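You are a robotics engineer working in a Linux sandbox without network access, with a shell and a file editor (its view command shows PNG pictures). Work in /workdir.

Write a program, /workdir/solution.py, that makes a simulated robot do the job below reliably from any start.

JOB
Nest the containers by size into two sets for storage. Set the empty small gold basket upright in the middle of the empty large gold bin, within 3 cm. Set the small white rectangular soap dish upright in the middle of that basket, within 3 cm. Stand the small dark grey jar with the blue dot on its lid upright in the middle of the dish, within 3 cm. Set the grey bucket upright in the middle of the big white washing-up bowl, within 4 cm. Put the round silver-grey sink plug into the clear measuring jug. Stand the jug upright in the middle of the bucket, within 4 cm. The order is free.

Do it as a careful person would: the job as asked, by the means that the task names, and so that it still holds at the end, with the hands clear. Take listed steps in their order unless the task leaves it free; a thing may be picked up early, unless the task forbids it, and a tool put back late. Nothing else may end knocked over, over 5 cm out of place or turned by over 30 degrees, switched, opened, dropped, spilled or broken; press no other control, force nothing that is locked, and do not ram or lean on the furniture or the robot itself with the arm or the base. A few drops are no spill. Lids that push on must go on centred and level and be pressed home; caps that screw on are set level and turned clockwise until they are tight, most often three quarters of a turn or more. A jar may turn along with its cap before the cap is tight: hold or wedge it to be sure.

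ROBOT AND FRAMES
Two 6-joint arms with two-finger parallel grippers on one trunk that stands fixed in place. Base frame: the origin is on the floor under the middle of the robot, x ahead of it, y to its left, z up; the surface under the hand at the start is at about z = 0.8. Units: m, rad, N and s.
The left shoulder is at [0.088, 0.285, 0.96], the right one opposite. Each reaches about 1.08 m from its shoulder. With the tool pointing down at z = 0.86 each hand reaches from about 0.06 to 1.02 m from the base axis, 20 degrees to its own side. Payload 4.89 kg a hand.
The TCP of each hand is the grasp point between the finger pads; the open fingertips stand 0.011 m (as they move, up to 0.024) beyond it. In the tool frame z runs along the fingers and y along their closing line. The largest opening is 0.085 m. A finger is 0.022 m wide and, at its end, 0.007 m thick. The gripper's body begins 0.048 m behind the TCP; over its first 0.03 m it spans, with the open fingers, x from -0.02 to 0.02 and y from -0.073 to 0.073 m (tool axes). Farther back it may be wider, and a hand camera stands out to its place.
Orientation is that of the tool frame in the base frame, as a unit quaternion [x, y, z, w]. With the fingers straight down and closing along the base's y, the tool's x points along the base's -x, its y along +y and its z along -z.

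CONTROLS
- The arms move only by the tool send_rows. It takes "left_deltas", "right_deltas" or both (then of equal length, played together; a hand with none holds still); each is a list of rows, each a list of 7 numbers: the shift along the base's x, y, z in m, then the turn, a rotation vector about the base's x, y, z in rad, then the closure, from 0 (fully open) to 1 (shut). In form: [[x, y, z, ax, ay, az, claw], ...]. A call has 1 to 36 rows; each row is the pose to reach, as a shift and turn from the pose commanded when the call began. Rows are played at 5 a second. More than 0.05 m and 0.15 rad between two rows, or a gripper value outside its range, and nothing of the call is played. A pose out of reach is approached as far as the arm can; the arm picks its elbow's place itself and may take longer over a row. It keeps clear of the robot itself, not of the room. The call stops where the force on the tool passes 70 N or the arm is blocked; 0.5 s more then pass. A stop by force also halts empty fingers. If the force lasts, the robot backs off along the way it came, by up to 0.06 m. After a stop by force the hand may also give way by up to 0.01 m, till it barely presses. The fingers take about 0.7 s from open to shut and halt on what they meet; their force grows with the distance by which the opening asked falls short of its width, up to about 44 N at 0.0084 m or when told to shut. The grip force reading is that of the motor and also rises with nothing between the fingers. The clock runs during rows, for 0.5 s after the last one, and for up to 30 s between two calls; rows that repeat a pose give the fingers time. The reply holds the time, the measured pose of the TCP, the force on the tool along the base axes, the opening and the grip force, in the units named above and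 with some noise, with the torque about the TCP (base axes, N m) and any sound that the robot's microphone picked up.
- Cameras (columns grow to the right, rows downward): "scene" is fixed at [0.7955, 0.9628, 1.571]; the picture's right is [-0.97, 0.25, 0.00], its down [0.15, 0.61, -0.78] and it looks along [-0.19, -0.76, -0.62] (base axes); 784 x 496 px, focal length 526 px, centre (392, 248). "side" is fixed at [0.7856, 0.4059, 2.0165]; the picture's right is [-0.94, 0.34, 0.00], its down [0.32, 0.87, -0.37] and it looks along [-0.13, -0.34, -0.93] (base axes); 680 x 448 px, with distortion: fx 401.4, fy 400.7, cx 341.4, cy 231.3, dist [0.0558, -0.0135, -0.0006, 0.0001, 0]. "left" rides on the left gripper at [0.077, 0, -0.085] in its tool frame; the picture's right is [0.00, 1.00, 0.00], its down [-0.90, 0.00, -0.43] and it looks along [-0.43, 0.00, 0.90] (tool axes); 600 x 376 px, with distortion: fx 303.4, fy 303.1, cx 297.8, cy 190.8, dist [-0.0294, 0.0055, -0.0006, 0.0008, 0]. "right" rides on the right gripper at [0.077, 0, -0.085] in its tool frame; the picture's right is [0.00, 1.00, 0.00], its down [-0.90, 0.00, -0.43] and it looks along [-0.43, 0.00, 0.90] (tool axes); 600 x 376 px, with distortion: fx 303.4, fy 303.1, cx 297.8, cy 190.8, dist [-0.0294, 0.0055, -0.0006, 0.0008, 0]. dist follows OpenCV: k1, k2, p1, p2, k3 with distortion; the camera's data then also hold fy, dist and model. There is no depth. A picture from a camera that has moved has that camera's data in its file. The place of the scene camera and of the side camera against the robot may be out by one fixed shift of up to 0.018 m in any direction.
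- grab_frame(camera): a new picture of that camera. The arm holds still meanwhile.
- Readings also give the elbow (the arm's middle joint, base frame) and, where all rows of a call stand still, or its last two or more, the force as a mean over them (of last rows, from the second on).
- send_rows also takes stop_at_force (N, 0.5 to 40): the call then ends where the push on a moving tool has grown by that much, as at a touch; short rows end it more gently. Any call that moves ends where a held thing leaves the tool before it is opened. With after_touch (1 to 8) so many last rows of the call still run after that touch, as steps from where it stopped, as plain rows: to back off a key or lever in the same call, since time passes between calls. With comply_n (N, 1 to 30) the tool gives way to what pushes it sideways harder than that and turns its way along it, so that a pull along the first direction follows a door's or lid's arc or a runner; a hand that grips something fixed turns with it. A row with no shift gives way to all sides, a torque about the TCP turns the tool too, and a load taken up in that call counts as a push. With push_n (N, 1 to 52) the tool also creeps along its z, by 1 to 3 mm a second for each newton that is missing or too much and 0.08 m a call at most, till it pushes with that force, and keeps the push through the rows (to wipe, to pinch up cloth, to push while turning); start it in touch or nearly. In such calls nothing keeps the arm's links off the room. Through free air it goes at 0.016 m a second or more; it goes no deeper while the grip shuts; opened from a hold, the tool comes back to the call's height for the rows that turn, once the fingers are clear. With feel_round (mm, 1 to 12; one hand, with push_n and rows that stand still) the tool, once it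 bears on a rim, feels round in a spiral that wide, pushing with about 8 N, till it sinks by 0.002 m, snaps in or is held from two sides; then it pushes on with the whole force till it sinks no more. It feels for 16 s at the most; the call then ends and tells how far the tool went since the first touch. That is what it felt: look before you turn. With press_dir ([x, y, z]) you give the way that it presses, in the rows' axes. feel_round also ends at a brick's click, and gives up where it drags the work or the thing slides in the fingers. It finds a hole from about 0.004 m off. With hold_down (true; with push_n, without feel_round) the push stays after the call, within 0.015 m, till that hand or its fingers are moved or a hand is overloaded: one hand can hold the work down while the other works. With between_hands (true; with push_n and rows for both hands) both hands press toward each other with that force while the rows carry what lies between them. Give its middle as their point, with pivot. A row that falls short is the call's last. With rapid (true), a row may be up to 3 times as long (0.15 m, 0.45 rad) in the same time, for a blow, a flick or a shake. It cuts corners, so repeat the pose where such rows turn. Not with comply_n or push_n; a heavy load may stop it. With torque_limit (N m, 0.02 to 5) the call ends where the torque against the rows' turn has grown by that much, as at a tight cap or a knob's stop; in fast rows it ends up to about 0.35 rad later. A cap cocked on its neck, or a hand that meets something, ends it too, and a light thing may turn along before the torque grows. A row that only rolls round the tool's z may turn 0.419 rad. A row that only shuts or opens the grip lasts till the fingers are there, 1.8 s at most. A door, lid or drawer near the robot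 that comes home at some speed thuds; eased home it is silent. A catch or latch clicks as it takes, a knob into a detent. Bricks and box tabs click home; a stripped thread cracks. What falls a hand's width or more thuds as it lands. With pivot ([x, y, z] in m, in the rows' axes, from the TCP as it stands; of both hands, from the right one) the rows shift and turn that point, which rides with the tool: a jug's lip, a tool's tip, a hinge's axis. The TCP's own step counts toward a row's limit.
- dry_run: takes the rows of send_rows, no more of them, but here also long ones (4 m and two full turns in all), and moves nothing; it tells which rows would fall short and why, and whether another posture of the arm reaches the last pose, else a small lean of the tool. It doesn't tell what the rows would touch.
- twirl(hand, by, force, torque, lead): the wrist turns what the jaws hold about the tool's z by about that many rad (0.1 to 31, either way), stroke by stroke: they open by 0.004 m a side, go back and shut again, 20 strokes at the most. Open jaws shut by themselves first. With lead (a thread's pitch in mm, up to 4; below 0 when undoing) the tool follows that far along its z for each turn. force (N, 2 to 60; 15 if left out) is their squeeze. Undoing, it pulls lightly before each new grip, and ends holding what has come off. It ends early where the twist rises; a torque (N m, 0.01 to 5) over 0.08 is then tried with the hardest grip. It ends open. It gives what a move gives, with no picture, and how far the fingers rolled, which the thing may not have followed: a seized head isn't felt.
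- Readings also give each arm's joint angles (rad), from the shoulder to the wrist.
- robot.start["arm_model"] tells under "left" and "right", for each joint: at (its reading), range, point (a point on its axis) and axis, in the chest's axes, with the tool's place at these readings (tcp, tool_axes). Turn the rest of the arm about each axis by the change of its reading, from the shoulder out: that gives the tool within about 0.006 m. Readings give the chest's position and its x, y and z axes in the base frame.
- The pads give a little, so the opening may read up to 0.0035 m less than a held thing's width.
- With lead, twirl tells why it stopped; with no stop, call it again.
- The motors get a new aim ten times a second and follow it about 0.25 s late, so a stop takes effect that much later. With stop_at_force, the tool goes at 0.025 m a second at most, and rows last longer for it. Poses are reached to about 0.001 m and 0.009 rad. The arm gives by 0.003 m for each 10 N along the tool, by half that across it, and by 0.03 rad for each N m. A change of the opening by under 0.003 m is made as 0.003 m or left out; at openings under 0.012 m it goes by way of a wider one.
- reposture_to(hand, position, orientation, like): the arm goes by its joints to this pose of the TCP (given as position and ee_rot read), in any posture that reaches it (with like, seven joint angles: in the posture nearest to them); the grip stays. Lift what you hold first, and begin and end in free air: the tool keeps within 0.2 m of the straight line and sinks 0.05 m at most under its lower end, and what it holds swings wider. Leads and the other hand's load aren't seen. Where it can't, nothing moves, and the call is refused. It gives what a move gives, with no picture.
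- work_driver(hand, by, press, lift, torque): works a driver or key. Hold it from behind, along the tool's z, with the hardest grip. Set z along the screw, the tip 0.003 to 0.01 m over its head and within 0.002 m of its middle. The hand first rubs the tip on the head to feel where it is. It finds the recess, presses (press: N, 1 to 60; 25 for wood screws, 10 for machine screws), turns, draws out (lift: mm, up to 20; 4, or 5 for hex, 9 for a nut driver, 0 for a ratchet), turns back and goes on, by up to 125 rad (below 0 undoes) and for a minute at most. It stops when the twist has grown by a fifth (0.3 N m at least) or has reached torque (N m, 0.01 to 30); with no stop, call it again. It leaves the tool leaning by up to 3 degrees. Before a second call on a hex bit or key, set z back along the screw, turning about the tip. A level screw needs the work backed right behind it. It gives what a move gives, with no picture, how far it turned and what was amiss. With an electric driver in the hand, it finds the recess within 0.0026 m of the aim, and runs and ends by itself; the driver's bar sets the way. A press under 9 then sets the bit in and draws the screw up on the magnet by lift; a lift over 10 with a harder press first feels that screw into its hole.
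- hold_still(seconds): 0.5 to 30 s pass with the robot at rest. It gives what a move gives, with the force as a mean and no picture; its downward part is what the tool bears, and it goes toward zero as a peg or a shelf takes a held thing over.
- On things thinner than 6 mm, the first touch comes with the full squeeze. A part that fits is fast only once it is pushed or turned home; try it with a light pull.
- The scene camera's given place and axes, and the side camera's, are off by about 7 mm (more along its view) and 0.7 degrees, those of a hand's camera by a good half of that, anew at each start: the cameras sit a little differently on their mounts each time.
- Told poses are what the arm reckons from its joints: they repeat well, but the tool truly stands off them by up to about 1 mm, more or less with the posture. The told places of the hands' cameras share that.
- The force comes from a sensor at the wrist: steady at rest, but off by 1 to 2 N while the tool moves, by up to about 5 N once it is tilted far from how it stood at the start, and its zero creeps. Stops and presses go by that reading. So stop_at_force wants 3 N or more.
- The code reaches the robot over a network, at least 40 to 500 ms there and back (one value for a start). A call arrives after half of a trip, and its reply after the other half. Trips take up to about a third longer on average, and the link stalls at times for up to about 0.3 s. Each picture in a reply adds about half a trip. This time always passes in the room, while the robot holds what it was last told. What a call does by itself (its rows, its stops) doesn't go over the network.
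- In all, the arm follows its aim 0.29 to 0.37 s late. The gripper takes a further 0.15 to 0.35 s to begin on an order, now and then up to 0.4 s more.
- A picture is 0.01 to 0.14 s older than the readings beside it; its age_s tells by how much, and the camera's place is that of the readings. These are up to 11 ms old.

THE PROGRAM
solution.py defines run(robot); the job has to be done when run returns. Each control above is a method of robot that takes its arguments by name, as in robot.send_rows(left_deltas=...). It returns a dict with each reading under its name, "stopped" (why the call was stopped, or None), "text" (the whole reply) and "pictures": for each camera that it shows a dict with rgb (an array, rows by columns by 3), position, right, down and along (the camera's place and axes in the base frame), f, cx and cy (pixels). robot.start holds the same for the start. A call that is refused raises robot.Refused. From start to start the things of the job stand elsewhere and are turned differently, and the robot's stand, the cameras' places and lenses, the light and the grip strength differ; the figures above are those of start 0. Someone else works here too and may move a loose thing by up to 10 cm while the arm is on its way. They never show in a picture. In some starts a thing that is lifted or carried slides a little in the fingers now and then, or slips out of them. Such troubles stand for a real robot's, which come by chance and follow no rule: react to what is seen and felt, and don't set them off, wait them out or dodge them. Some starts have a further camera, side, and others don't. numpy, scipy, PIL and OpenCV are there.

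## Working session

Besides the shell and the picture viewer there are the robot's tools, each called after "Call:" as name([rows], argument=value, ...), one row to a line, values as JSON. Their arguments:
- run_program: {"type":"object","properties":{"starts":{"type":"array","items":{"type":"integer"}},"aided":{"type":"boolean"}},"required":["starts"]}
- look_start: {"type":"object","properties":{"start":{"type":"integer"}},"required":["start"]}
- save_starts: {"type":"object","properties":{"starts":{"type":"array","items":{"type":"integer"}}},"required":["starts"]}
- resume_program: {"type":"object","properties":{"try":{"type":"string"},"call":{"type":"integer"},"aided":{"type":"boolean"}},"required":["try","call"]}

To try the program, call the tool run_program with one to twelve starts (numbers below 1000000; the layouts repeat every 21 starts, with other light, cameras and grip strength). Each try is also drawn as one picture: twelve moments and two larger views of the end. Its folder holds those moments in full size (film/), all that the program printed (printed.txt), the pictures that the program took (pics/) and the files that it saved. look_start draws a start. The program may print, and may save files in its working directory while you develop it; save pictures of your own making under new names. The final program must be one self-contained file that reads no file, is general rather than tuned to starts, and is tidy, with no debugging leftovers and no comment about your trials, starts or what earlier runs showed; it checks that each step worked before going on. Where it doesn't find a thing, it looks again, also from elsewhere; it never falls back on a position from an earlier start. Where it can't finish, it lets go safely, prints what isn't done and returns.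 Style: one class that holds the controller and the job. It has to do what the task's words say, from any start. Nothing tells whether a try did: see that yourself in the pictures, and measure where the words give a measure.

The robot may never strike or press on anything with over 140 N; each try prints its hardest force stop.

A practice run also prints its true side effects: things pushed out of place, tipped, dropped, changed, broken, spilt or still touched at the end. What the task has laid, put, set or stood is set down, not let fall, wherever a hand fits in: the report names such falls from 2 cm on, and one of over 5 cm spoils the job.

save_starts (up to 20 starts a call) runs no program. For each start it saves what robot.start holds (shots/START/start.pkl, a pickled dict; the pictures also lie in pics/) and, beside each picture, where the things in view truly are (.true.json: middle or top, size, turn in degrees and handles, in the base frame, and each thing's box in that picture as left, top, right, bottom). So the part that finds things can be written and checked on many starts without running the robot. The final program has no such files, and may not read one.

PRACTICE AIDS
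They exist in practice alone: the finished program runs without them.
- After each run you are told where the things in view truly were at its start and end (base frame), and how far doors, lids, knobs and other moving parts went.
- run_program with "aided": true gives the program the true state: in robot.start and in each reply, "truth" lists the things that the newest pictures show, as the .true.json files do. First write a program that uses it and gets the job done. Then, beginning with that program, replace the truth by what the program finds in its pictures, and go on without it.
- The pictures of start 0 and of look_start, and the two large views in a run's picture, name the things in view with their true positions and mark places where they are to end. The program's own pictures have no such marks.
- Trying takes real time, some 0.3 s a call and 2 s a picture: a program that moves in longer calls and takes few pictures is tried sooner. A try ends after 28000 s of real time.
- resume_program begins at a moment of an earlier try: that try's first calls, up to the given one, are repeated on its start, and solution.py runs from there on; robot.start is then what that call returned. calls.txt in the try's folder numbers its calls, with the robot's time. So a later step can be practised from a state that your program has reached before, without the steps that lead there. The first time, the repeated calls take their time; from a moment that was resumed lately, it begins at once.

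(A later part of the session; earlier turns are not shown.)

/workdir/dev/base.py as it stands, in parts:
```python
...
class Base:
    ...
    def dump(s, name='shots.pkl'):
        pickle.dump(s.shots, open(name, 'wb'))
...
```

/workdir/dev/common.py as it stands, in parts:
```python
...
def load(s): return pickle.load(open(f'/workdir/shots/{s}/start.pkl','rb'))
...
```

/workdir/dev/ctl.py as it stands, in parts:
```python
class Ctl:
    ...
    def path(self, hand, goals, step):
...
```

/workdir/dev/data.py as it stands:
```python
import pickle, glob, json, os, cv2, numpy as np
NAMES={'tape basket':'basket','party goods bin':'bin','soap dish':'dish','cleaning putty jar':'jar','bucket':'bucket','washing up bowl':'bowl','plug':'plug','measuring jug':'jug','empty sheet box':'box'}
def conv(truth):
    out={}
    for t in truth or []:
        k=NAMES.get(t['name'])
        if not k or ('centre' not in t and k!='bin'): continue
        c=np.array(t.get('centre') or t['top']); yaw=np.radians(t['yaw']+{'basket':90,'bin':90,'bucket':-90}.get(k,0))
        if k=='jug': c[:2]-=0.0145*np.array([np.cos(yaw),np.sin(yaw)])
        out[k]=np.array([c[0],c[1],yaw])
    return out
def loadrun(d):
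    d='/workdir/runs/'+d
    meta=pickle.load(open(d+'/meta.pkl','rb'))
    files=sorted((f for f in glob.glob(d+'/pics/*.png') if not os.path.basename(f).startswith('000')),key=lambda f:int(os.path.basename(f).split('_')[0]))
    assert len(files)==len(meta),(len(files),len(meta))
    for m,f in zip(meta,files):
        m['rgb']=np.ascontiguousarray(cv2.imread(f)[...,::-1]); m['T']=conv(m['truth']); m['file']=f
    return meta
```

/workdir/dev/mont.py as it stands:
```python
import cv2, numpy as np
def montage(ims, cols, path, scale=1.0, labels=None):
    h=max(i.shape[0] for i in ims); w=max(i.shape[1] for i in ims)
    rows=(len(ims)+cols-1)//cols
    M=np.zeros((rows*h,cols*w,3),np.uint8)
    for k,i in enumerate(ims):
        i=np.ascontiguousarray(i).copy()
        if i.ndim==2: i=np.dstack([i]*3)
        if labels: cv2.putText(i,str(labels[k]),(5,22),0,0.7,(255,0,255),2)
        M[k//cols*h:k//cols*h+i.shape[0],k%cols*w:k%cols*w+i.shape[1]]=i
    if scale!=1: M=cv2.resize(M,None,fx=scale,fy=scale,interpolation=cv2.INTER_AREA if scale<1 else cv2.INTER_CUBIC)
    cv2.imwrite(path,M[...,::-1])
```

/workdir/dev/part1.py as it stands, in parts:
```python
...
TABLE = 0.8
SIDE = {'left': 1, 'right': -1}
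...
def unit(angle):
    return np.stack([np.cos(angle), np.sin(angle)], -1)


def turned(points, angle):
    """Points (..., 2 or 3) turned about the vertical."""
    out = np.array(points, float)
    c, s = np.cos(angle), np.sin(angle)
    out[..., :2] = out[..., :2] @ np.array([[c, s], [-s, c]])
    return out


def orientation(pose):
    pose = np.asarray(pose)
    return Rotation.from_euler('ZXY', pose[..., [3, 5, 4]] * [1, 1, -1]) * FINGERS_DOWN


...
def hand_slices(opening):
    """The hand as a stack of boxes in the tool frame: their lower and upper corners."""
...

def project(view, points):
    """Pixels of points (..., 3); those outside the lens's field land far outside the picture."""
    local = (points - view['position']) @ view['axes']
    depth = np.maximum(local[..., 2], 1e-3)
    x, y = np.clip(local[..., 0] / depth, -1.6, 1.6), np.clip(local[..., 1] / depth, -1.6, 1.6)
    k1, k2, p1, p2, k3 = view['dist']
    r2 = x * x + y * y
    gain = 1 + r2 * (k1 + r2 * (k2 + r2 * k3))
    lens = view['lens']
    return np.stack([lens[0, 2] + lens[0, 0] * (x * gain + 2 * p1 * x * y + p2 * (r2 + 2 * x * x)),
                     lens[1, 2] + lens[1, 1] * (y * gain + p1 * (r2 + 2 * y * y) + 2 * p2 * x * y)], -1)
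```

```bash
cd /workdir/dev; cat > vis1.py <<'E'


def make_view(picture, pose, opening):
    """A picture with its camera, its log brightness and the part that the fingers leave free."""
    lens = np.array([[picture['f'], 0, picture['cx']], [0, picture.get('fy', picture['f']), picture['cy']], [0, 0, 1]])
    view = {'rgb': picture['rgb'], 'lens': lens, 'dist': np.array(picture.get('dist', np.zeros(5)), float),
            'position': np.array(picture['position']),
            'axes': np.column_stack([picture['right'], picture['down'], picture['along']])}
    view['tone'] = np.log(picture['rgb'].astype(np.float32) + 16)
    free = np.ones(picture['rgb'].shape[:2], np.uint8)
    for low, high in zip(*hand_slices(opening)):
        for side in (1, -1) if high[2] > -0.06 else ():
            box = [[x, side * y, z] for x in (low[0], high[0]) for y in (opening / 2, high[1]) for z in (low[2], high[2])]
            pixels = project(view, orientation(pose).apply(box) + pose[:3])
            cv2.fillConvexPoly(free, cv2.convexHull(pixels.astype(np.int32)), 0)
    view['free'] = cv2.erode(free, np.ones((15, 15))).astype(np.float32)
    return view


def remounted(view, error):
    """The view with its camera shifted and turned on its mount by the six given figures."""
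    return {**view, 'position': view['position'] + view['axes'] @ error[:3],
            'axes': view['axes'] @ Rotation.from_rotvec(error[3:]).as_matrix()}


def on_plane(view, pixels, height):
    flat = cv2.undistortPoints(np.array(pixels, float).reshape(-1, 1, 2), view['lens'], view['dist']).reshape(-1, 2)
    rays = np.c_[flat, np.ones(len(flat))] @ view['axes'].T
    return view['position'] + rays * ((height - view['position'][2]) / rays[:, 2:])


def sample(image, pixels):
    pixels = pixels.astype(np.float32)
    return cv2.remap(image, pixels[..., 0], pixels[..., 1], cv2.INTER_LINEAR)


def plane_grid(low, high, cell, height):
    x, y = np.meshgrid(np.arange(low[0], high[0], cell), np.arange(low[1], high[1], cell), indexing='ij')
    return np.dstack([x, y, np.full_like(x, height)])


def grain(image, fine, coarse):
    return cv2.GaussianBlur(image, (0, 0), fine) - cv2.GaussianBlur(image, (0, 0), coarse)


def table_matches(views, low, high):
    """Spots of the table seen in two views: the views' numbers, both pixels and a weight matrix."""
    cell, half, search = 0.0015, 14, 14
    grid = plane_grid(low, high, cell, TABLE)
    maps, usable = [], []
    for view in views:
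        pixels = project(view, grid)
        maps.append(np.clip(grain(sample(view['tone'].mean(2), pixels), 0.9, 3), -0.06, 0.06))
        usable.append(cv2.erode(sample(view['free'], pixels), np.ones((2 * half + 1,) * 2), borderValue=0) > 0.99)
    matches, far = [], half + search
    for first in range(len(views)):
        for second in range(first):
            for i, j in np.argwhere((usable[first] & usable[second])[far:-far:half, far:-far:half]) * half + far:
                fit = cv2.matchTemplate(maps[second][i - far:i + far + 1, j - far:j + far + 1],
                                        maps[first][i - half:i + half + 1, j - half:j + half + 1], cv2.TM_CCOEFF_NORMED)
                a, b = np.unravel_index(fit.argmax(), fit.shape)
                if fit[a, b] < 0.7 or min(a, b) == 0 or max(a, b) == 2 * search:
                    continue
                peak = fit[a - 1:a + 2, b - 1:b + 2].astype(float)
                cross = (peak[0, 2] + peak[2, 0] - peak[0, 0] - peak[2, 2]) / 4
                bend = np.array([[2 * peak[1, 1] - peak[0, 1] - peak[2, 1], cross],
                                 [cross, 2 * peak[1, 1] - peak[1, 0] - peak[1, 2]]])
                values, axes = np.linalg.eigh(bend)
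                slope = np.array([peak[2, 1] - peak[0, 1], peak[1, 2] - peak[1, 0]]) / 2
                shift = axes @ (slope @ axes / np.maximum(values, 0.02)) + [a - search, b - search]
                matches.append(np.r_[first, second, project(views[first], grid[i, j]),
                                     project(views[second], grid[i, j] + np.r_[shift * cell, 0]),
                                     (axes * np.clip(values / 0.2, 0, 1)).ravel()])
    return np.reshape(matches, (-1, 10))


def mount_error(views, low, high):
    """How a hand camera sits off its told place: the error that makes its views of the table agree."""
    matches = table_matches(views, low, high)

    def misfit(error):
        spots = np.zeros((2, len(matches), 3))
        for number, view in enumerate(views):
            for end in (0, 1):
                rows = matches[:, end] == number
                if rows.any():
                    spots[end, rows] = on_plane(remounted(view, error), matches[rows, 2 + 2 * end:4 + 2 * end], TABLE)
        gaps = np.einsum('ni,nij->nj', (spots[0] - spots[1])[:, :2], matches[:, 6:].reshape(-1, 2, 2))
        return np.r_[gaps.ravel(), 0.05 * error[:3], 0.03 * error[3:]] * 1000

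    error = np.zeros(6)
    for scale in (4, 1.5, 0.5):
        error = least_squares(misfit, error, loss='cauchy', f_scale=scale, x_scale=0.001).x
    return error
E
cat > tc.py <<'E'
exec(open('part1.py').read()+open('vis1.py').read())
from data import *
import time,sys
runs=sorted(os.path.basename(d) for d in glob.glob('../runs/01[01]_*'))
BOX={'left':((0.25,-0.1),(1.0,0.65)),'right':((0.3,-0.65),(1.1,0.3))}
out={}
for r in runs:
    M=loadrun(r)
    for h in SIDE:
        V=[make_view(m,m['pose'],m['opening']) for m in M if m['cam']==h]
        t=time.time(); e=mount_error(V[:5],*BOX[h]); t=time.time()-t; n=len(table_matches(V[:5],*BOX[h]))
        f=mount_error(V[:5]+V[6::2],*BOX[h]); out[r,h]=(e,f)
        # disagreement at the table, 0.33 m off
        P=np.array([0,-0.06,0.33]); d=lambda e: e[:3]+np.cross(e[3:],P)
        print(r,h,n,'%.1fs'%t,np.round(f[:3]*1e3,1),np.round(np.degrees(f[3:]),2),'diff',np.round((e-f)[:3]*1e3,1),np.round(np.degrees((e-f)[3:]),2),'at table',np.round(d(f)*1e3,1),np.round(d(e-f)*1e3,1),flush=True)
pickle.dump(out,open('cal.pkl','wb'))
E
timeout 560 python tc.py
```

```text
010_start1 left 1582 1.7s [-1.1  0.6  7. ] [0.29 0.09 0.31] diff [ 0.8 -0.8  1.6] [-0.04 -0.09 -0.02] at table [-0.3 -1.1  6.7] [ 0.3 -0.5  1.7]
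010_start1 right 1460 1.7s [-1.2 -0.8  6.2] [-0.48  0.33 -0.07] diff [-0.7  0.4  1.5] [0.1  0.06 0.01] at table [0.6 2.  6.7] [-0.4 -0.1  1.4]
010_start4 left 2218 1.7s [ 0.2  2.5 -2.5] [-0.27 -0.1  -0.01] diff [ 0.3 -0.9  1.8] [-0.05 -0.03  0.01] at table [-0.4  4.1 -2.2] [ 0.1 -0.6  1.8]
010_start4 right 1482 1.8s [-2.8  2.2 -2.2] [-0.48 -0.35  0.07] diff [0.9 2.  1.3] [ 0.27 -0.09  0.05] at table [-4.7  4.9 -1.7] [0.4 0.4 1. ]
011_start42 left 2226 1.8s [ 0.   2.3 -2.5] [0.29 0.14 0.33] diff [ 0.5 -0.7 -0.1] [-0.07 -0.04  0.02] at table [ 1.2  0.6 -2.8] [ 0.3 -0.3  0. ]
011_start42 right 1494 1.7s [3.9 0.9 1.1] [ 0.06 -0.27  0.2 ] diff [-0.3 -0.4  1.6] [0.03 0.02 0.04] at table [2.6 0.5 1.1] [-0.2 -0.6  1.5]
011_start44 left 2054 1.7s [2.4 2.3 2.1] [ 0.26 -0.02  0.12] diff [ 0.8 -1.1  1. ] [-0.09 -0.08  0.01] at table [2.4 0.8 1.8] [ 0.4 -0.6  1.1]
011_start44 right 1471 1.8s [-4.3 -2.  14.4] [ 0.31 -0.42  0.15] diff [-0.4  0.2  0.8] [ 0.03  0.04 -0.02] at table [-6.6 -3.8 14. ] [-0.2 -0.   0.7]
011_start45 left 2197 1.8s [0.3 0.  2.4] [-0.1   0.09  0.01] diff [ 0.8 -1.5  1.6] [-0.11 -0.08 -0.  ] at table [0.8 0.6 2.5] [ 0.3 -0.8  1.7]
011_start45 right 1911 1.8s [ 2.  -3.3  8. ] [ 0.14 -0.2   0.12] diff [-0.6 -0.2  0.9] [0.   0.04 0.04] at table [ 0.9 -4.1  7.9] [-0.3 -0.2  0.9]
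011_start47 left 1816 1.6s [0.1 0.  6.5] [ 0.09 -0.15 -0.21] diff [ 0.3 -0.1  0.8] [ 0.02 -0.03  0.  ] at table [-1.  -0.5  6.4] [ 0.1 -0.2  0.8]
011_start47 right 1553 1.8s [-0.8  1.6  0.6] [ 0.09 -0.2   0.21] diff [-0.2  0.7  0.7] [0.11 0.01 0.02] at table [-1.8  1.1  0.6] [-0.1  0.   0.6]
011_start48 left 1960 1.6s [ 1.   0.4 -0.8] [ 0.13  0.31 -0.07] diff [ 0.5 -0.1  1.5] [ 0.03 -0.06 -0.  ] at table [ 2.7 -0.4 -1. ] [ 0.1 -0.3  1.5]
011_start48 right 1607 1.7s [ 1.7 -6.5 -0.8] [ 0.08 -0.26 -0.11] diff [-0.9  0.   0.7] [0.02 0.07 0.01] at table [ 0.1 -7.  -0.9] [-0.4 -0.1  0.6]
011_start49 left 1923 1.6s [1.1 0.8 2.6] [ 0.34  0.29 -0.07] diff [-0.2 -0.3  1.5] [0.01 0.01 0.01] at table [ 2.7 -1.2  2.2] [-0.1 -0.3  1.5]
011_start49 right 1392 1.7s [-1.3 -2.6  3.8] [ 0.34  0.17 -0.12] diff [-0.1 -0.1  0.9] [0.04 0.   0.02] at table [-0.5 -4.6  3.5] [-0.1 -0.3  0.9]
011_start50 left 1935 1.6s [ 0.9  4.7 -3.3] [-0.19  0.05  0.06] diff [ 0.8 -0.1  1.2] [ 0.01 -0.07 -0.02] at table [ 1.2  5.8 -3.1] [ 0.4 -0.1  1.2]
011_start50 right 1600 1.7s [ 2.4 -2.8  2.9] [ 0.27 -0.18  0.35] diff [0.7 2.  0.8] [ 0.22 -0.08  0.03] at table [ 1.7 -4.3  2.7] [0.3 0.7 0.6]
011_start51 left 1910 2.2s [-1.  -4.5  0.6] [-0.18  0.17  0.05] diff [ 0.2 -0.2  0.3] [-0.01 -0.01 -0.01] at table [ 0.  -3.5  0.8] [ 0.1 -0.1  0.3]
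011_start51 right 1977 2.8s [-1.9 -1.7  8.8] [-0.3  -0.04 -0.09] diff [0.6 0.7 0.3] [ 0.08 -0.06  0.02] at table [-2.3  0.1  9.1] [0.3 0.3 0.2]
011_start52 left 1507 1.6s [ 1.2 -1.2 -1.5] [ 0.31  0.03 -0.08] diff [ 0.9 -1.3  0.7] [-0.12 -0.08 -0.01] at table [ 1.3 -2.9 -1.8] [ 0.4 -0.6  0.8]
011_start52 right 1668 1.9s [ 3.  -1.4 -0.8] [-0.03  0.04 -0.14] diff [0.2 0.7 0.5] [ 0.07 -0.01 -0.01] at table [ 3.1 -1.3 -0.7] [0.2 0.3 0.4]
011_start53 left 2032 1.8s [ 0.5 -0.3 -4.6] [ 0.32 -0.5   0.54] diff [-0.1 -0.3  0.6] [-0.02  0.01  0.02] at table [-1.9 -2.2 -4.9] [-0.  -0.2  0.6]
011_start53 right 1732 1.8s [ 4.2 -1.4 -2.2] [ 0.05 -0.06 -0.38] diff [-0.5  0.3  1. ] [0.07 0.03 0.04] at table [ 3.5 -1.7 -2.3] [-0.3 -0.1  0.9]
011_start54 left 1987 1.7s [ 2.1  2.6 -5.5] [ 0.18 -0.19  0.18] diff [ 0.8 -0.7  1.1] [-0.05 -0.07 -0.  ] at table [ 1.2  1.5 -5.7] [ 0.3 -0.4  1.1]
011_start54 right 878 1.7s [-1.6 -2.9  6.1] [-0.09  0.03 -0.27] diff [-0.3  1.   1.4] [0.17 0.02 0.04] at table [-1.7 -2.4  6.2] [-0.2  0.   1.2]
011_start55 left 1741 1.7s [-1.6 -1.2  4.5] [0.09 0.01 0.24] diff [ 0.8 -1.   0.4] [-0.09 -0.06 -0.  ] at table [-1.3 -1.7  4.5] [ 0.4 -0.5  0.5]
011_start55 right 1760 1.8s [ 1.7 -1.7  4.8] [ 0.07 -0.16 -0.62] diff [-0.6 -0.9  1.1] [-0.05  0.04  0.05] at table [ 0.1 -2.1  4.8] [-0.4 -0.6  1.1]
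```

```bash
cd /workdir/dev; python - <<'E'
s=open('part1.py').read()
i=s.index('def project(view, points):')
open('part1.py','w').write(s[:i].rstrip()+'\n')
E
cat > vis1.py <<'E'


def project(view, points):
    local = (points - view['position']) @ view['axes'] @ view['lens'].T
    return local[..., :2] / np.maximum(local[..., 2:], 1e-3)


def on_plane(view, pixels, height):
    rays = np.c_[pixels, np.ones(len(pixels))] @ np.linalg.inv(view['lens']).T @ view['axes'].T
    return view['position'] + rays * ((height - view['position'][2]) / rays[:, 2:])


def plane_to_picture(view, low, cell, height):
    """The homography from a map of a level plane (rows along x, columns along y) to the picture."""
    return view['lens'] @ view['axes'].T @ np.column_stack([[0, cell, 0], [cell, 0, 0], np.r_[low, height] - view['position']])


def warp(image, homography, shape):
    return cv2.warpPerspective(image, homography, (shape[1], shape[0]), flags=cv2.INTER_LINEAR | cv2.WARP_INVERSE_MAP)


def blur(image, width):
    return cv2.GaussianBlur(image, (0, 0), width)


def level_gradient(view, image):
    """The picture's gradient, pointed the way that it would run on a level plane."""
    du, dv = (cv2.Sobel(image, cv2.CV_32F, k, 1 - k) / 8 for k in (1, 0))
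    v, u = np.indices(image.shape)
    normal = np.dstack([du, dv, -du * u - dv * v]) @ (view['lens'] @ view['axes'].T)[:, :2]
    return (normal * (np.hypot(du, dv) / (np.linalg.norm(normal, axis=2) + 1e-9))[..., None]).astype(np.float32)


def make_view(picture, pose, opening):
    """An undistorted picture with its camera, the part that the fingers leave free and its cues."""
    lens = np.array([[picture['f'], 0, picture['cx']], [0, picture.get('fy', picture['f']), picture['cy']], [0, 0, 1]])
    view = {'lens': lens, 'position': np.array(picture['position']),
            'axes': np.column_stack([picture['right'], picture['down'], picture['along']])}
    shape = picture['rgb'].shape[:2]
    maps = cv2.initUndistortRectifyMap(lens, np.array(picture.get('dist', np.zeros(5)), float), None, lens, shape[::-1], cv2.CV_32F)
    tone = cv2.remap(np.log(picture['rgb'].astype(np.float32) + 16), *maps, cv2.INTER_CUBIC, borderMode=cv2.BORDER_REPLICATE)
    free = np.ones(shape, np.uint8)
    for low, high in zip(*hand_slices(opening)):
        for side in (1, -1) if high[2] > -0.06 else ():
            box = [[x, side * y, z] for x in (low[0], high[0]) for y in (opening / 2, high[1]) for z in (low[2], high[2])]
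            cv2.fillConvexPoly(free, cv2.convexHull(project(view, orientation(pose).apply(box) + pose[:3]).astype(np.int32)), 0)
    view['free'] = cv2.erode(free, np.ones((15, 15))).astype(np.float32)
    view['tone'] = tone.mean(2)
    view['coolness'] = tone[..., 2] - tone[..., 0]
    light = level_gradient(view, blur(view['tone'], 0.7))
    cool = level_gradient(view, blur(view['coolness'], 1.0))
    light_power, cool_power = (np.sum(g * g, 2, keepdims=True) for g in (light, cool))
    line = sum(np.dstack([g[..., 0] ** 2 - g[..., 1] ** 2, 2 * g[..., 0] * g[..., 1]]) for g in (light, cool))
    line /= light_power + cool_power + 0.02 ** 2
    cues = {'lighter': light / np.sqrt(light_power + 0.03 ** 2), 'cooler': cool / np.sqrt(cool_power + 0.025 ** 2),
            'line': blur(line, 0.8) - blur(line, 5), 'busy': light_power / (light_power + 0.04 ** 2)}
    view['cues'] = {name: cue * view['free'][..., None] for name, cue in cues.items()}
    return view


def remounted(view, error):
    """The view with its camera shifted and turned on its mount by the six given figures."""
    return {**view, 'position': view['position'] + view['axes'] @ error[:3],
            'axes': view['axes'] @ Rotation.from_rotvec(error[3:]).as_matrix()}


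def table_matches(views, low, high):
    """Spots of the table seen in two views: the views' numbers, both pixels and a weight matrix."""
    cell, half, search = 0.0015, 14, 14
    shape = (np.subtract(high, low) / cell).astype(int)
    maps, usable = [], []
    for view in views:
        homography = plane_to_picture(view, low, cell, TABLE)
        tone = warp(view['tone'], homography, shape)
        maps.append(np.clip(blur(tone, 0.8) - blur(tone, 3), -0.06, 0.06))
        usable.append(cv2.erode(warp(view['free'], homography, shape), np.ones((2 * half + 1,) * 2)) > 0.99)
    matches, far = [], half + search
    for first in range(len(views)):
        for second in range(first):
            for i, j in np.argwhere((usable[first] & usable[second])[far:-far:half, far:-far:half]) * half + far:
                fit = cv2.matchTemplate(maps[second][i - far:i + far + 1, j - far:j + far + 1],
                                        maps[first][i - half:i + half + 1, j - half:j + half + 1], cv2.TM_CCOEFF_NORMED)
                a, b = np.unravel_index(fit.argmax(), fit.shape)
                if fit[a, b] < 0.7 or min(a, b) == 0 or max(a, b) == 2 * search:
                    continue
                peak = fit[a - 1:a + 2, b - 1:b + 2].astype(float)
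                cross = (peak[0, 2] + peak[2, 0] - peak[0, 0] - peak[2, 2]) / 4
                sharpness, axes = np.linalg.eigh([[2 * peak[1, 1] - peak[0, 1] - peak[2, 1], cross],
                                                  [cross, 2 * peak[1, 1] - peak[1, 0] - peak[1, 2]]])
                slope = np.array([peak[2, 1] - peak[0, 1], peak[1, 2] - peak[1, 0]]) / 2
                shift = axes @ (slope @ axes / np.maximum(sharpness, 0.02)) + [a - search, b - search]
                spot = np.r_[np.array([i, j]) * cell + low, TABLE]
                matches.append(np.r_[first, second, project(views[first], spot), project(views[second], spot + np.r_[shift * cell, 0]),
                                     (axes * np.clip(sharpness / 0.2, 0, 1)).ravel()])
    return np.reshape(matches, (-1, 10))


def mount_error(views, low, high):
    """How a hand camera sits off its told place: the error that makes its views of the table agree."""
    matches = table_matches(views, low, high)

    def misfit(error):
        spots = np.zeros((2, len(matches), 3))
        for number, view in enumerate(views):
            for end in (0, 1):
                rows = matches[:, end] == number
                spots[end, rows] = on_plane(remounted(view, error), matches[rows, 2 + 2 * end:4 + 2 * end], TABLE)
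        gaps = np.einsum('ni,nij->nj', (spots[0] - spots[1])[:, :2], matches[:, 6:].reshape(-1, 2, 2))
        return np.r_[gaps.ravel(), 0.05 * error[:3], 0.03 * error[3:]] * 1000

    error = np.zeros(6)
    for scale in (4, 1.5, 0.5):
        error = least_squares(misfit, error, loss='cauchy', f_scale=scale, x_scale=0.001).x
    return error
E
cat > tc.py <<'E'
exec(open('part1.py').read()+open('vis1.py').read())
from data import *
import time,sys
runs=sorted(os.path.basename(d) for d in glob.glob('../runs/01[01]_*'))
BOX={'left':((0.25,-0.1),(1.0,0.65)),'right':((0.3,-0.65),(1.1,0.3))}
old=pickle.load(open('cal.pkl','rb')); out={}
for r in runs:
    M=loadrun(r)
    for h in SIDE:
        t=time.time(); V=[make_view(m,m['pose'],m['opening']) for m in M if m['cam']==h and m['tag']=='survey']; t=time.time()-t
        e=mount_error(V,*BOX[h]); out[r,h]=e; f=old[r,h][1]
        P=np.array([0,-0.06,0.33]); d=lambda e: e[:3]+np.cross(e[3:],P)
        print(r[4:],h[0],np.round(d(e-f)*1e3,1),end='; ')
print(t)
pickle.dump(out,open('cal2.pkl','wb'))
E
python tc.py
cat > lib.py <<'E'
from data import *
from mont import *
import time,sys
runs=sorted(os.path.basename(d) for d in glob.glob('../runs/01[01]_*'))
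CAL=pickle.load(open('cal2.pkl','rb'))
E
cat > t5.py <<'E'
exec(open('part1.py').read()+open('vis1.py').read()+open('lib.py').read())
ims=[]
for r in runs[:8]:
    M=[m for m in loadrun(r) if m['tag']=='measuring jug']
    V=[remounted(make_view(m,m['pose'],m['opening']),CAL[r,m['cam']]) for m in M]; c=M[0]['T']['jug']
    for z in (0.943,0.925,0.9):
        G=[]
        for v in V:
            g=warp(v['tone'],plane_to_picture(v,c[:2]-0.12,0.0008,z),(300,300)); G.append(np.clip(128+700*(blur(g,0.8)-blur(g,6)),0,255))
        ims.append(np.dstack(G).astype(np.uint8))
montage(ims,6,'../view/m1.png',1.0)
E
python t5.py
```

```text
start1 l [ 0.3 -0.6  1.8]; start1 r [-0.4 -0.1  1.3]; start4 l [ 0.2 -0.6  1.8]; start4 r [0.4 0.5 1. ]; start42 l [ 0.4 -0.2  0. ]; start42 r [-0.2 -0.6  1.6]; start44 l [ 0.4 -0.6  1.1]; start44 r [-0.1  0.   0.7]; start45 l [ 0.3 -0.8  1.6]; start45 r [-0.3 -0.2  0.8]; start47 l [ 0.1 -0.2  0.9]; start47 r [-0.1  0.1  0.6]; start48 l [ 0.2 -0.3  1.5]; start48 r [-0.4 -0.1  0.7]; start49 l [-0.1 -0.3  1.5]; start49 r [-0.1 -0.2  0.9]; start50 l [ 0.4 -0.1  1.2]; start50 r [0.2 0.7 0.6]; start51 l [ 0.1 -0.1  0.3]; start51 r [0.2 0.3 0.2]; start52 l [ 0.4 -0.6  0.7]; start52 r [0.2 0.3 0.4]; start53 l [-0.  -0.2  0.6]; start53 r [-0.3  0.   0.9]; start54 l [ 0.4 -0.4  1.2]; start54 r [-0.2  0.1  1.2]; start55 l [ 0.4 -0.4  0.4]; start55 r [-0.4 -0.6  1.2]; 0.23824238777160645
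```

View /workdir/view/m1.png

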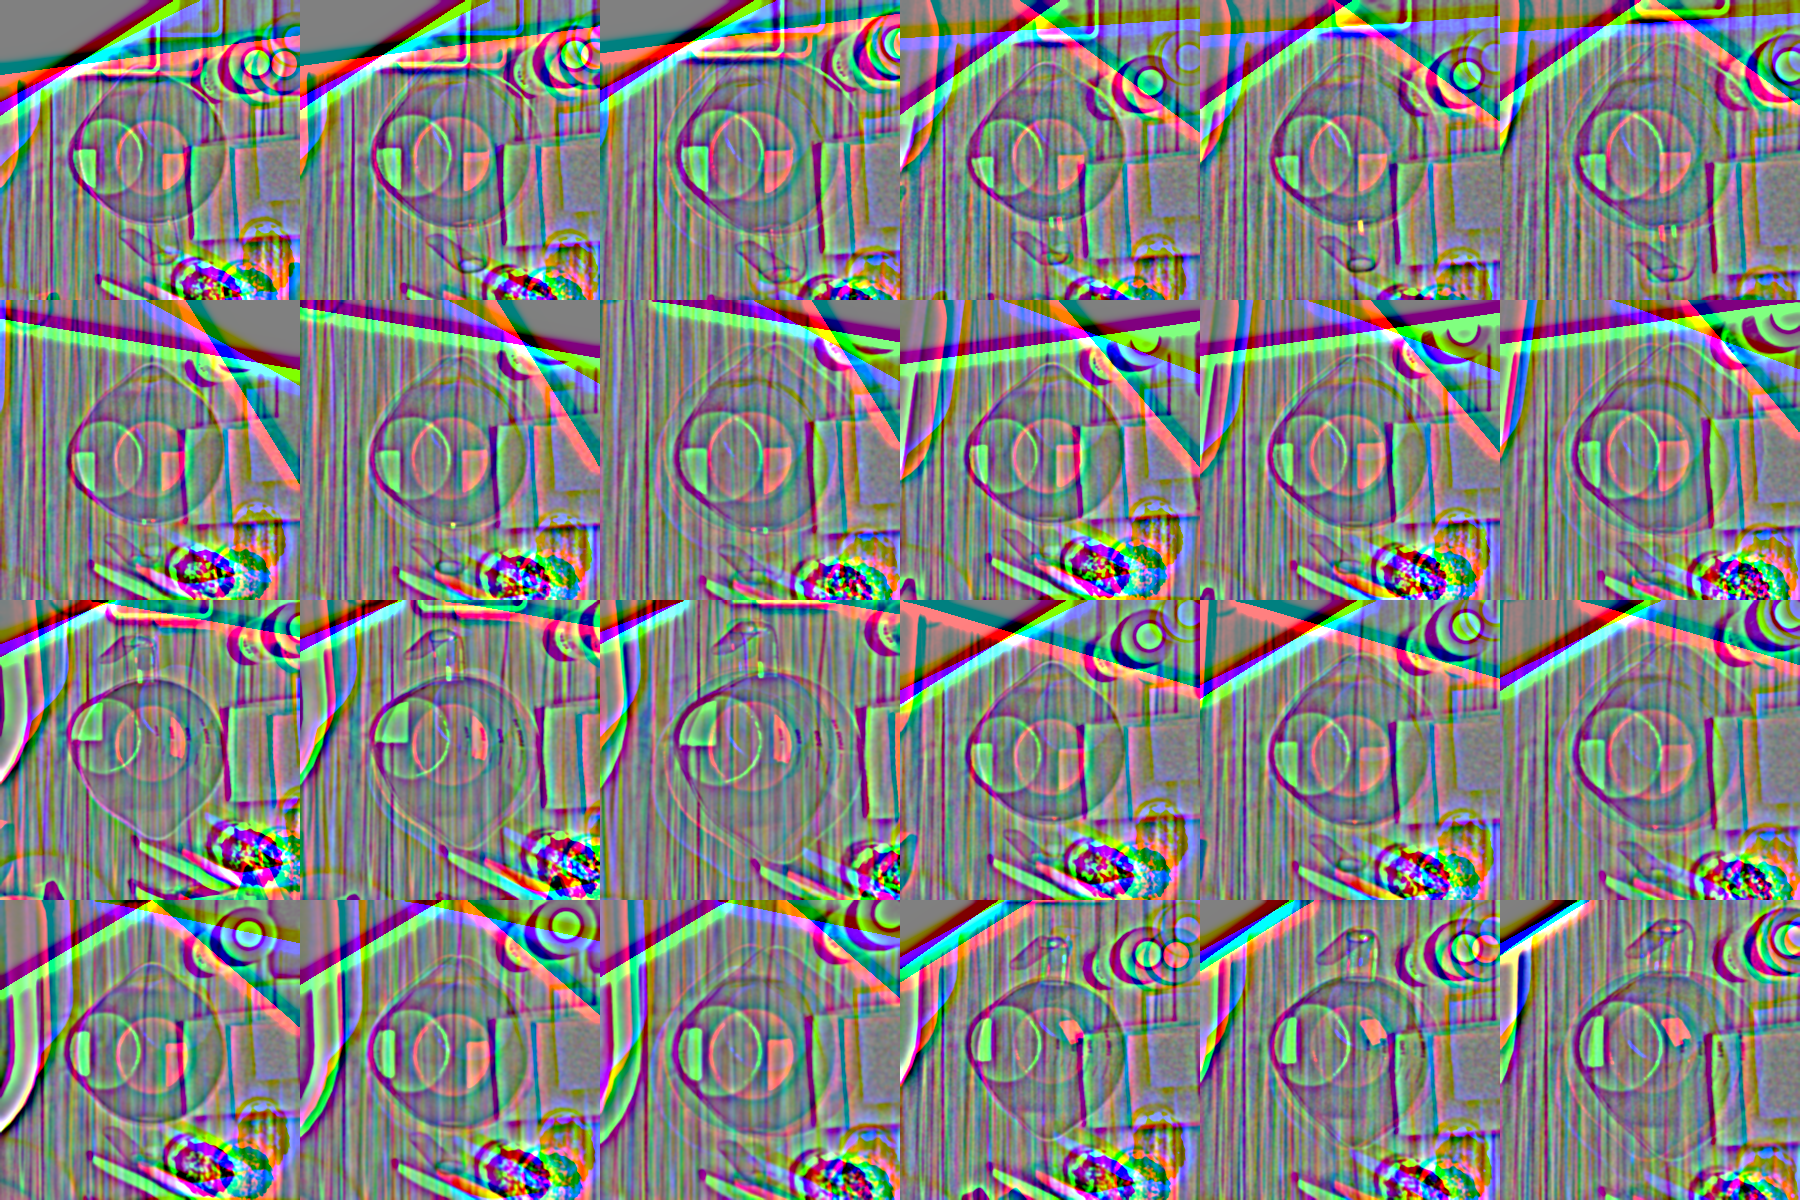

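```bash
cd /workdir/dev; cat > vis2.py <<'E'


def outline(length, width, corner, spacing=0.002):
    """Points and outward normals round a rounded rectangle with these half sizes."""
    points, normals = [], []
    for quarter in range(4):
        along, across = (length, width) if quarter % 2 == 0 else (width, length)
        straight = np.arange(corner - across + spacing / 2, across - corner, spacing)
        count = max(1, round(corner * np.pi / 2 / spacing))
        arc = unit((np.arange(count) + 0.5) / count * np.pi / 2)
        points.append(turned(np.r_[np.c_[np.full(len(straight), along), straight],
                                   [along - corner, across - corner] + corner * arc], quarter * np.pi / 2))
        normals.append(turned(np.r_[np.tile([1.0, 0.0], (len(straight), 1)), arc], quarter * np.pi / 2))
    return np.concatenate(points), np.concatenate(normals)
E
cat > t6.py <<'E'
exec(open('part1.py').read()+open('vis1.py').read()+open('vis2.py').read()+open('lib.py').read())
from scipy.ndimage import maximum_filter
SPEC={'basket':[((0.1225,0.093,0.025),(0.895,0.925)),((0.1065,0.0785,0.012),(0.795,0.82))],
 'bin':[((0.166,0.141,0.03),(0.93,0.965)),((0.1395,0.123,0.012),(0.795,0.82))],
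 'dish':[((0.0625,0.0425,0.012),(0.795,0.825))],'jar':[((0.029,)*3,(0.855,0.88)),((0.0145,)*3,(0.865,0.885)),((0.027,)*3,(0.795,0.82))],
 'jug':[((0.0587,)*3,(0.925,0.955)),((0.048,)*3,(0.795,0.82))],'bowl':[((0.179,0.159,0.08),(0.93,0.96)),((0.162,0.142,0.063),(0.93,0.96)),((0.135,0.115,0.05),(0.795,0.825))],
 'bucket':[((0.133,)*3,(1.035,1.07)),((0.095,)*3,(0.795,0.825))],'plug':[((0.03,)*3,(0.795,0.82)),((0.012,)*3,(0.805,0.835))]}
ds=np.arange(-0.011,0.0111,0.0005); ACC={}
for r in runs:
    for m in loadrun(r):
        k=NAMES.get(m['tag'])
        if not k or k not in m['T']: continue
        v=remounted(make_view(m,m['pose'],m['opening']),CAL[r,m['cam']]); c=m['T'][k]
        for n,(sh,(z0,z1)) in enumerate(SPEC[k]):
            P,N=outline(*sh,0.004); P=turned(P,c[2])+c[:2]; N=turned(N,c[2]); zs=np.arange(z0,z1,0.001)
            X=np.zeros((len(zs),len(ds),len(P),3)); X[...,:2]=P+ds[:,None,None]*N; X[...,2]=zs[:,None,None]
            uv=project(v,X).astype(np.float32).reshape(-1,len(P),2)
            for cue in ('lighter','cooler','line'):
                f=cv2.remap(v['cues'][cue],uv[...,0],uv[...,1],cv2.INTER_LINEAR)
                W=np.c_[N[:,0]**2-N[:,1]**2,2*N[:,0]*N[:,1]] if cue=='line' else -N
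                ACC.setdefault((k,n,cue),[]).append((f*W).sum(2).mean(1).reshape(len(zs),len(ds)))
for (k,n,cue),A in ACC.items():
    A=np.array(A); m=A.mean(0); sh,(z0,z1)=SPEC[k][n]; out=[]
    for sg in ((1,) if cue=='line' else (1,-1)):
        for i,j in np.argwhere((maximum_filter(sg*m,7)==sg*m)&(sg*m>0.1)):
            out.append((abs(m[i,j]),'%.4f@%.3f:%.2f±%.2f'%(sh[0]+ds[j],z0+i*0.001,m[i,j],A[:,i,j].std())))
    print(k,n,cue,*[o[1] for o in sorted(out,reverse=True)[:3]])
E
python t6.py
```

```text
bin 0 lighter 0.1645@0.956:-0.59±0.12 0.1640@0.934:0.59±0.16 0.1595@0.930:-0.48±0.09
bin 0 cooler 0.1635@0.957:-0.57±0.08 0.1590@0.930:-0.26±0.14 0.1635@0.934:0.23±0.15
bin 0 line 0.1650@0.957:0.22±0.04 0.1655@0.932:0.19±0.05 0.1585@0.930:0.18±0.04
bin 1 lighter 0.1395@0.804:0.89±0.07
bin 1 cooler 0.1395@0.809:0.70±0.05
bin 1 line 0.1395@0.803:0.49±0.03
basket 0 lighter 0.1190@0.916:-0.65±0.17 0.1190@0.903:0.64±0.17 0.1165@0.897:-0.41±0.16
basket 0 cooler 0.1185@0.916:-0.79±0.07 0.1165@0.898:-0.24±0.11 0.1240@0.916:0.21±0.14
basket 0 line 0.1210@0.917:0.25±0.04 0.1210@0.899:0.16±0.06 0.1150@0.899:0.11±0.06
basket 1 lighter 0.1055@0.806:0.73±0.14 0.1080@0.797:0.72±0.17 0.1055@0.817:0.69±0.11
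basket 1 cooler 0.1085@0.797:0.45±0.14 0.1100@0.808:0.42±0.12 0.1055@0.819:0.42±0.19
basket 1 line 0.1065@0.802:0.43±0.05
dish 0 lighter 0.0630@0.817:0.94±0.09 0.0585@0.817:-0.82±0.09 0.0520@0.808:0.63±0.13
dish 0 cooler 0.0635@0.816:0.89±0.07 0.0560@0.802:-0.26±0.14
dish 0 line 0.0630@0.816:0.32±0.03 0.0520@0.808:0.19±0.07 0.0615@0.795:0.14±0.05
jar 0 lighter 0.0300@0.869:-0.66±0.22 0.0270@0.868:0.47±0.22 0.0180@0.871:-0.43±0.11
jar 0 cooler 0.0290@0.875:0.68±0.16 0.0315@0.862:0.66±0.14 0.0180@0.861:0.39±0.07
jar 0 line 0.0285@0.875:0.41±0.04 0.0180@0.860:0.13±0.07
jar 1 lighter 0.0130@0.875:0.94±0.06 0.0165@0.875:-0.72±0.18 0.0255@0.865:0.32±0.19
jar 1 cooler 0.0140@0.876:0.92±0.02 0.0255@0.885:0.44±0.07
jar 1 line 0.0135@0.875:0.53±0.03 0.0255@0.882:0.16±0.05
jar 2 lighter 0.0355@0.811:-0.40±0.10 0.0160@0.819:0.38±0.39 0.0195@0.819:-0.32±0.23
jar 2 cooler 0.0350@0.819:0.52±0.26 0.0200@0.795:0.33±0.35 0.0280@0.819:0.31±0.26
jar 2 line 0.0350@0.819:0.23±0.14 0.0170@0.814:0.16±0.23 0.0210@0.795:0.13±0.16
bucket 0 lighter 0.1295@1.051:-0.65±0.17 0.1320@1.060:0.51±0.17 0.1345@1.065:-0.37±0.20
bucket 0 cooler 0.1385@1.063:0.57±0.12 0.1300@1.050:0.40±0.05 0.1340@1.056:-0.28±0.14
bucket 0 line 0.1295@1.051:0.19±0.06 0.1375@1.062:0.18±0.04 0.1440@1.047:0.12±0.04
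bucket 1 lighter 0.0925@0.802:0.63±0.03 0.1060@0.816:-0.57±0.05 0.0950@0.822:0.55±0.23
bucket 1 cooler 0.1010@0.798:-0.35±0.04 0.1010@0.816:-0.34±0.06
bucket 1 line 0.1010@0.808:0.28±0.05
bowl 0 lighter 0.1790@0.948:0.76±0.09 0.1680@0.934:-0.25±0.13 0.1680@0.949:0.13±0.07
bowl 0 cooler 0.1790@0.949:0.66±0.08
bowl 0 line 0.1790@0.948:0.38±0.06 0.1680@0.935:0.13±0.13
bowl 1 lighter 0.1730@0.959:0.52±0.09 0.1610@0.948:-0.44±0.11 0.1670@0.951:0.14±0.06
bowl 1 cooler 0.1730@0.959:0.43±0.08
bowl 1 line 0.1615@0.948:0.32±0.04 0.1730@0.959:0.20±0.07
bowl 2 lighter 0.1420@0.813:-0.64±0.04 0.1325@0.807:0.57±0.05
bowl 2 cooler 0.1410@0.806:-0.24±0.04
bowl 2 line 0.1420@0.815:0.15±0.03 0.1375@0.797:0.13±0.05
jug 0 lighter 0.0592@0.938:-0.29±0.17
jug 0 cooler 0.0562@0.944:-0.24±0.13 0.0602@0.944:0.24±0.13
jug 0 line 0.0577@0.946:0.21±0.04
jug 1 lighter 0.0460@0.815:0.64±0.17 0.0415@0.795:0.16±0.16 0.0525@0.819:-0.11±0.15
jug 1 cooler 0.0455@0.818:0.37±0.17 0.0485@0.805:0.37±0.16
jug 1 line 0.0490@0.803:0.38±0.06
plug 0 lighter 0.0325@0.803:0.43±0.18 0.0385@0.805:-0.40±0.09 0.0190@0.812:-0.28±0.10
plug 0 cooler 0.0340@0.804:0.90±0.05 0.0260@0.804:-0.26±0.12
plug 0 line 0.0340@0.803:0.37±0.06 0.0270@0.811:0.26±0.07
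plug 1 lighter 0.0030@0.814:-0.56±0.24 0.0150@0.820:-0.48±0.09 0.0085@0.824:0.27±0.24
plug 1 cooler 0.0085@0.825:0.34±0.15 0.0040@0.819:-0.26±0.14 0.0230@0.805:-0.14±0.07
plug 1 line 0.0100@0.821:0.32±0.10 0.0055@0.807:0.17±0.12
```

```bash
cd /workdir/dev; cat > t7.py <<'E'
exec(open('part1.py').read()+open('vis1.py').read()+open('vis2.py').read()+open('lib.py').read())
SPEC={'jug':(0.11,(0.944,0.926,0.91,0.84)),'bucket':(0.18,(1.062,1.045,1.037,1.03))}
ACC={}
for r in runs:
    for m in loadrun(r):
        k=NAMES.get(m['tag'])
        if k not in SPEC: continue
        v=remounted(make_view(m,m['pose'],m['opening']),CAL[r,m['cam']]); c=m['T'][k]; e,zs=SPEC[k]
        a=np.linspace(-e,e,441); G=np.dstack(np.meshgrid(a,a,indexing='xy'))
        for z in zs:
            uv=project(v,np.dstack([turned(G,c[2])+c[:2],np.full(G.shape[:2],z)])).astype(np.float32)
            f=cv2.remap(v['cues']['line'],uv[...,0],uv[...,1],cv2.INTER_LINEAR); f=turned(f,-2*c[2])
            t=cv2.remap(v['tone'],uv[...,0],uv[...,1],cv2.INTER_LINEAR,borderMode=cv2.BORDER_REPLICATE)
            ACC.setdefault((k,z),[]).append(np.dstack([f,t]).astype(np.float32))
ims=[];lab=[]
for k in SPEC:
  for mode in (0,1):
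    for z in SPEC[k][1]:
        A=np.mean(ACC[k,z],0)
        if mode==0: im=np.clip(np.hypot(A[...,0],A[...,1])*900,0,255)
        else: t=A[...,2]; im=np.clip(128+(t-blur(t,25))*(900 if k=='jug' else 150),0,255)
        im=np.dstack([im]*3).astype(np.uint8); e=SPEC[k][0]
        for q in np.arange(-0.16,0.17,0.02):
            u=int(round(220+q/e*220)); cv2.line(im,(u,218),(u,222),(255,0,0),1); cv2.line(im,(218,u),(222,u),(255,0,0),1)
        ims.append(im); lab.append(z)
montage(ims,4,'../view/m1.png',0.9,lab)
E
python t7.py
```

```text
(no output)
```

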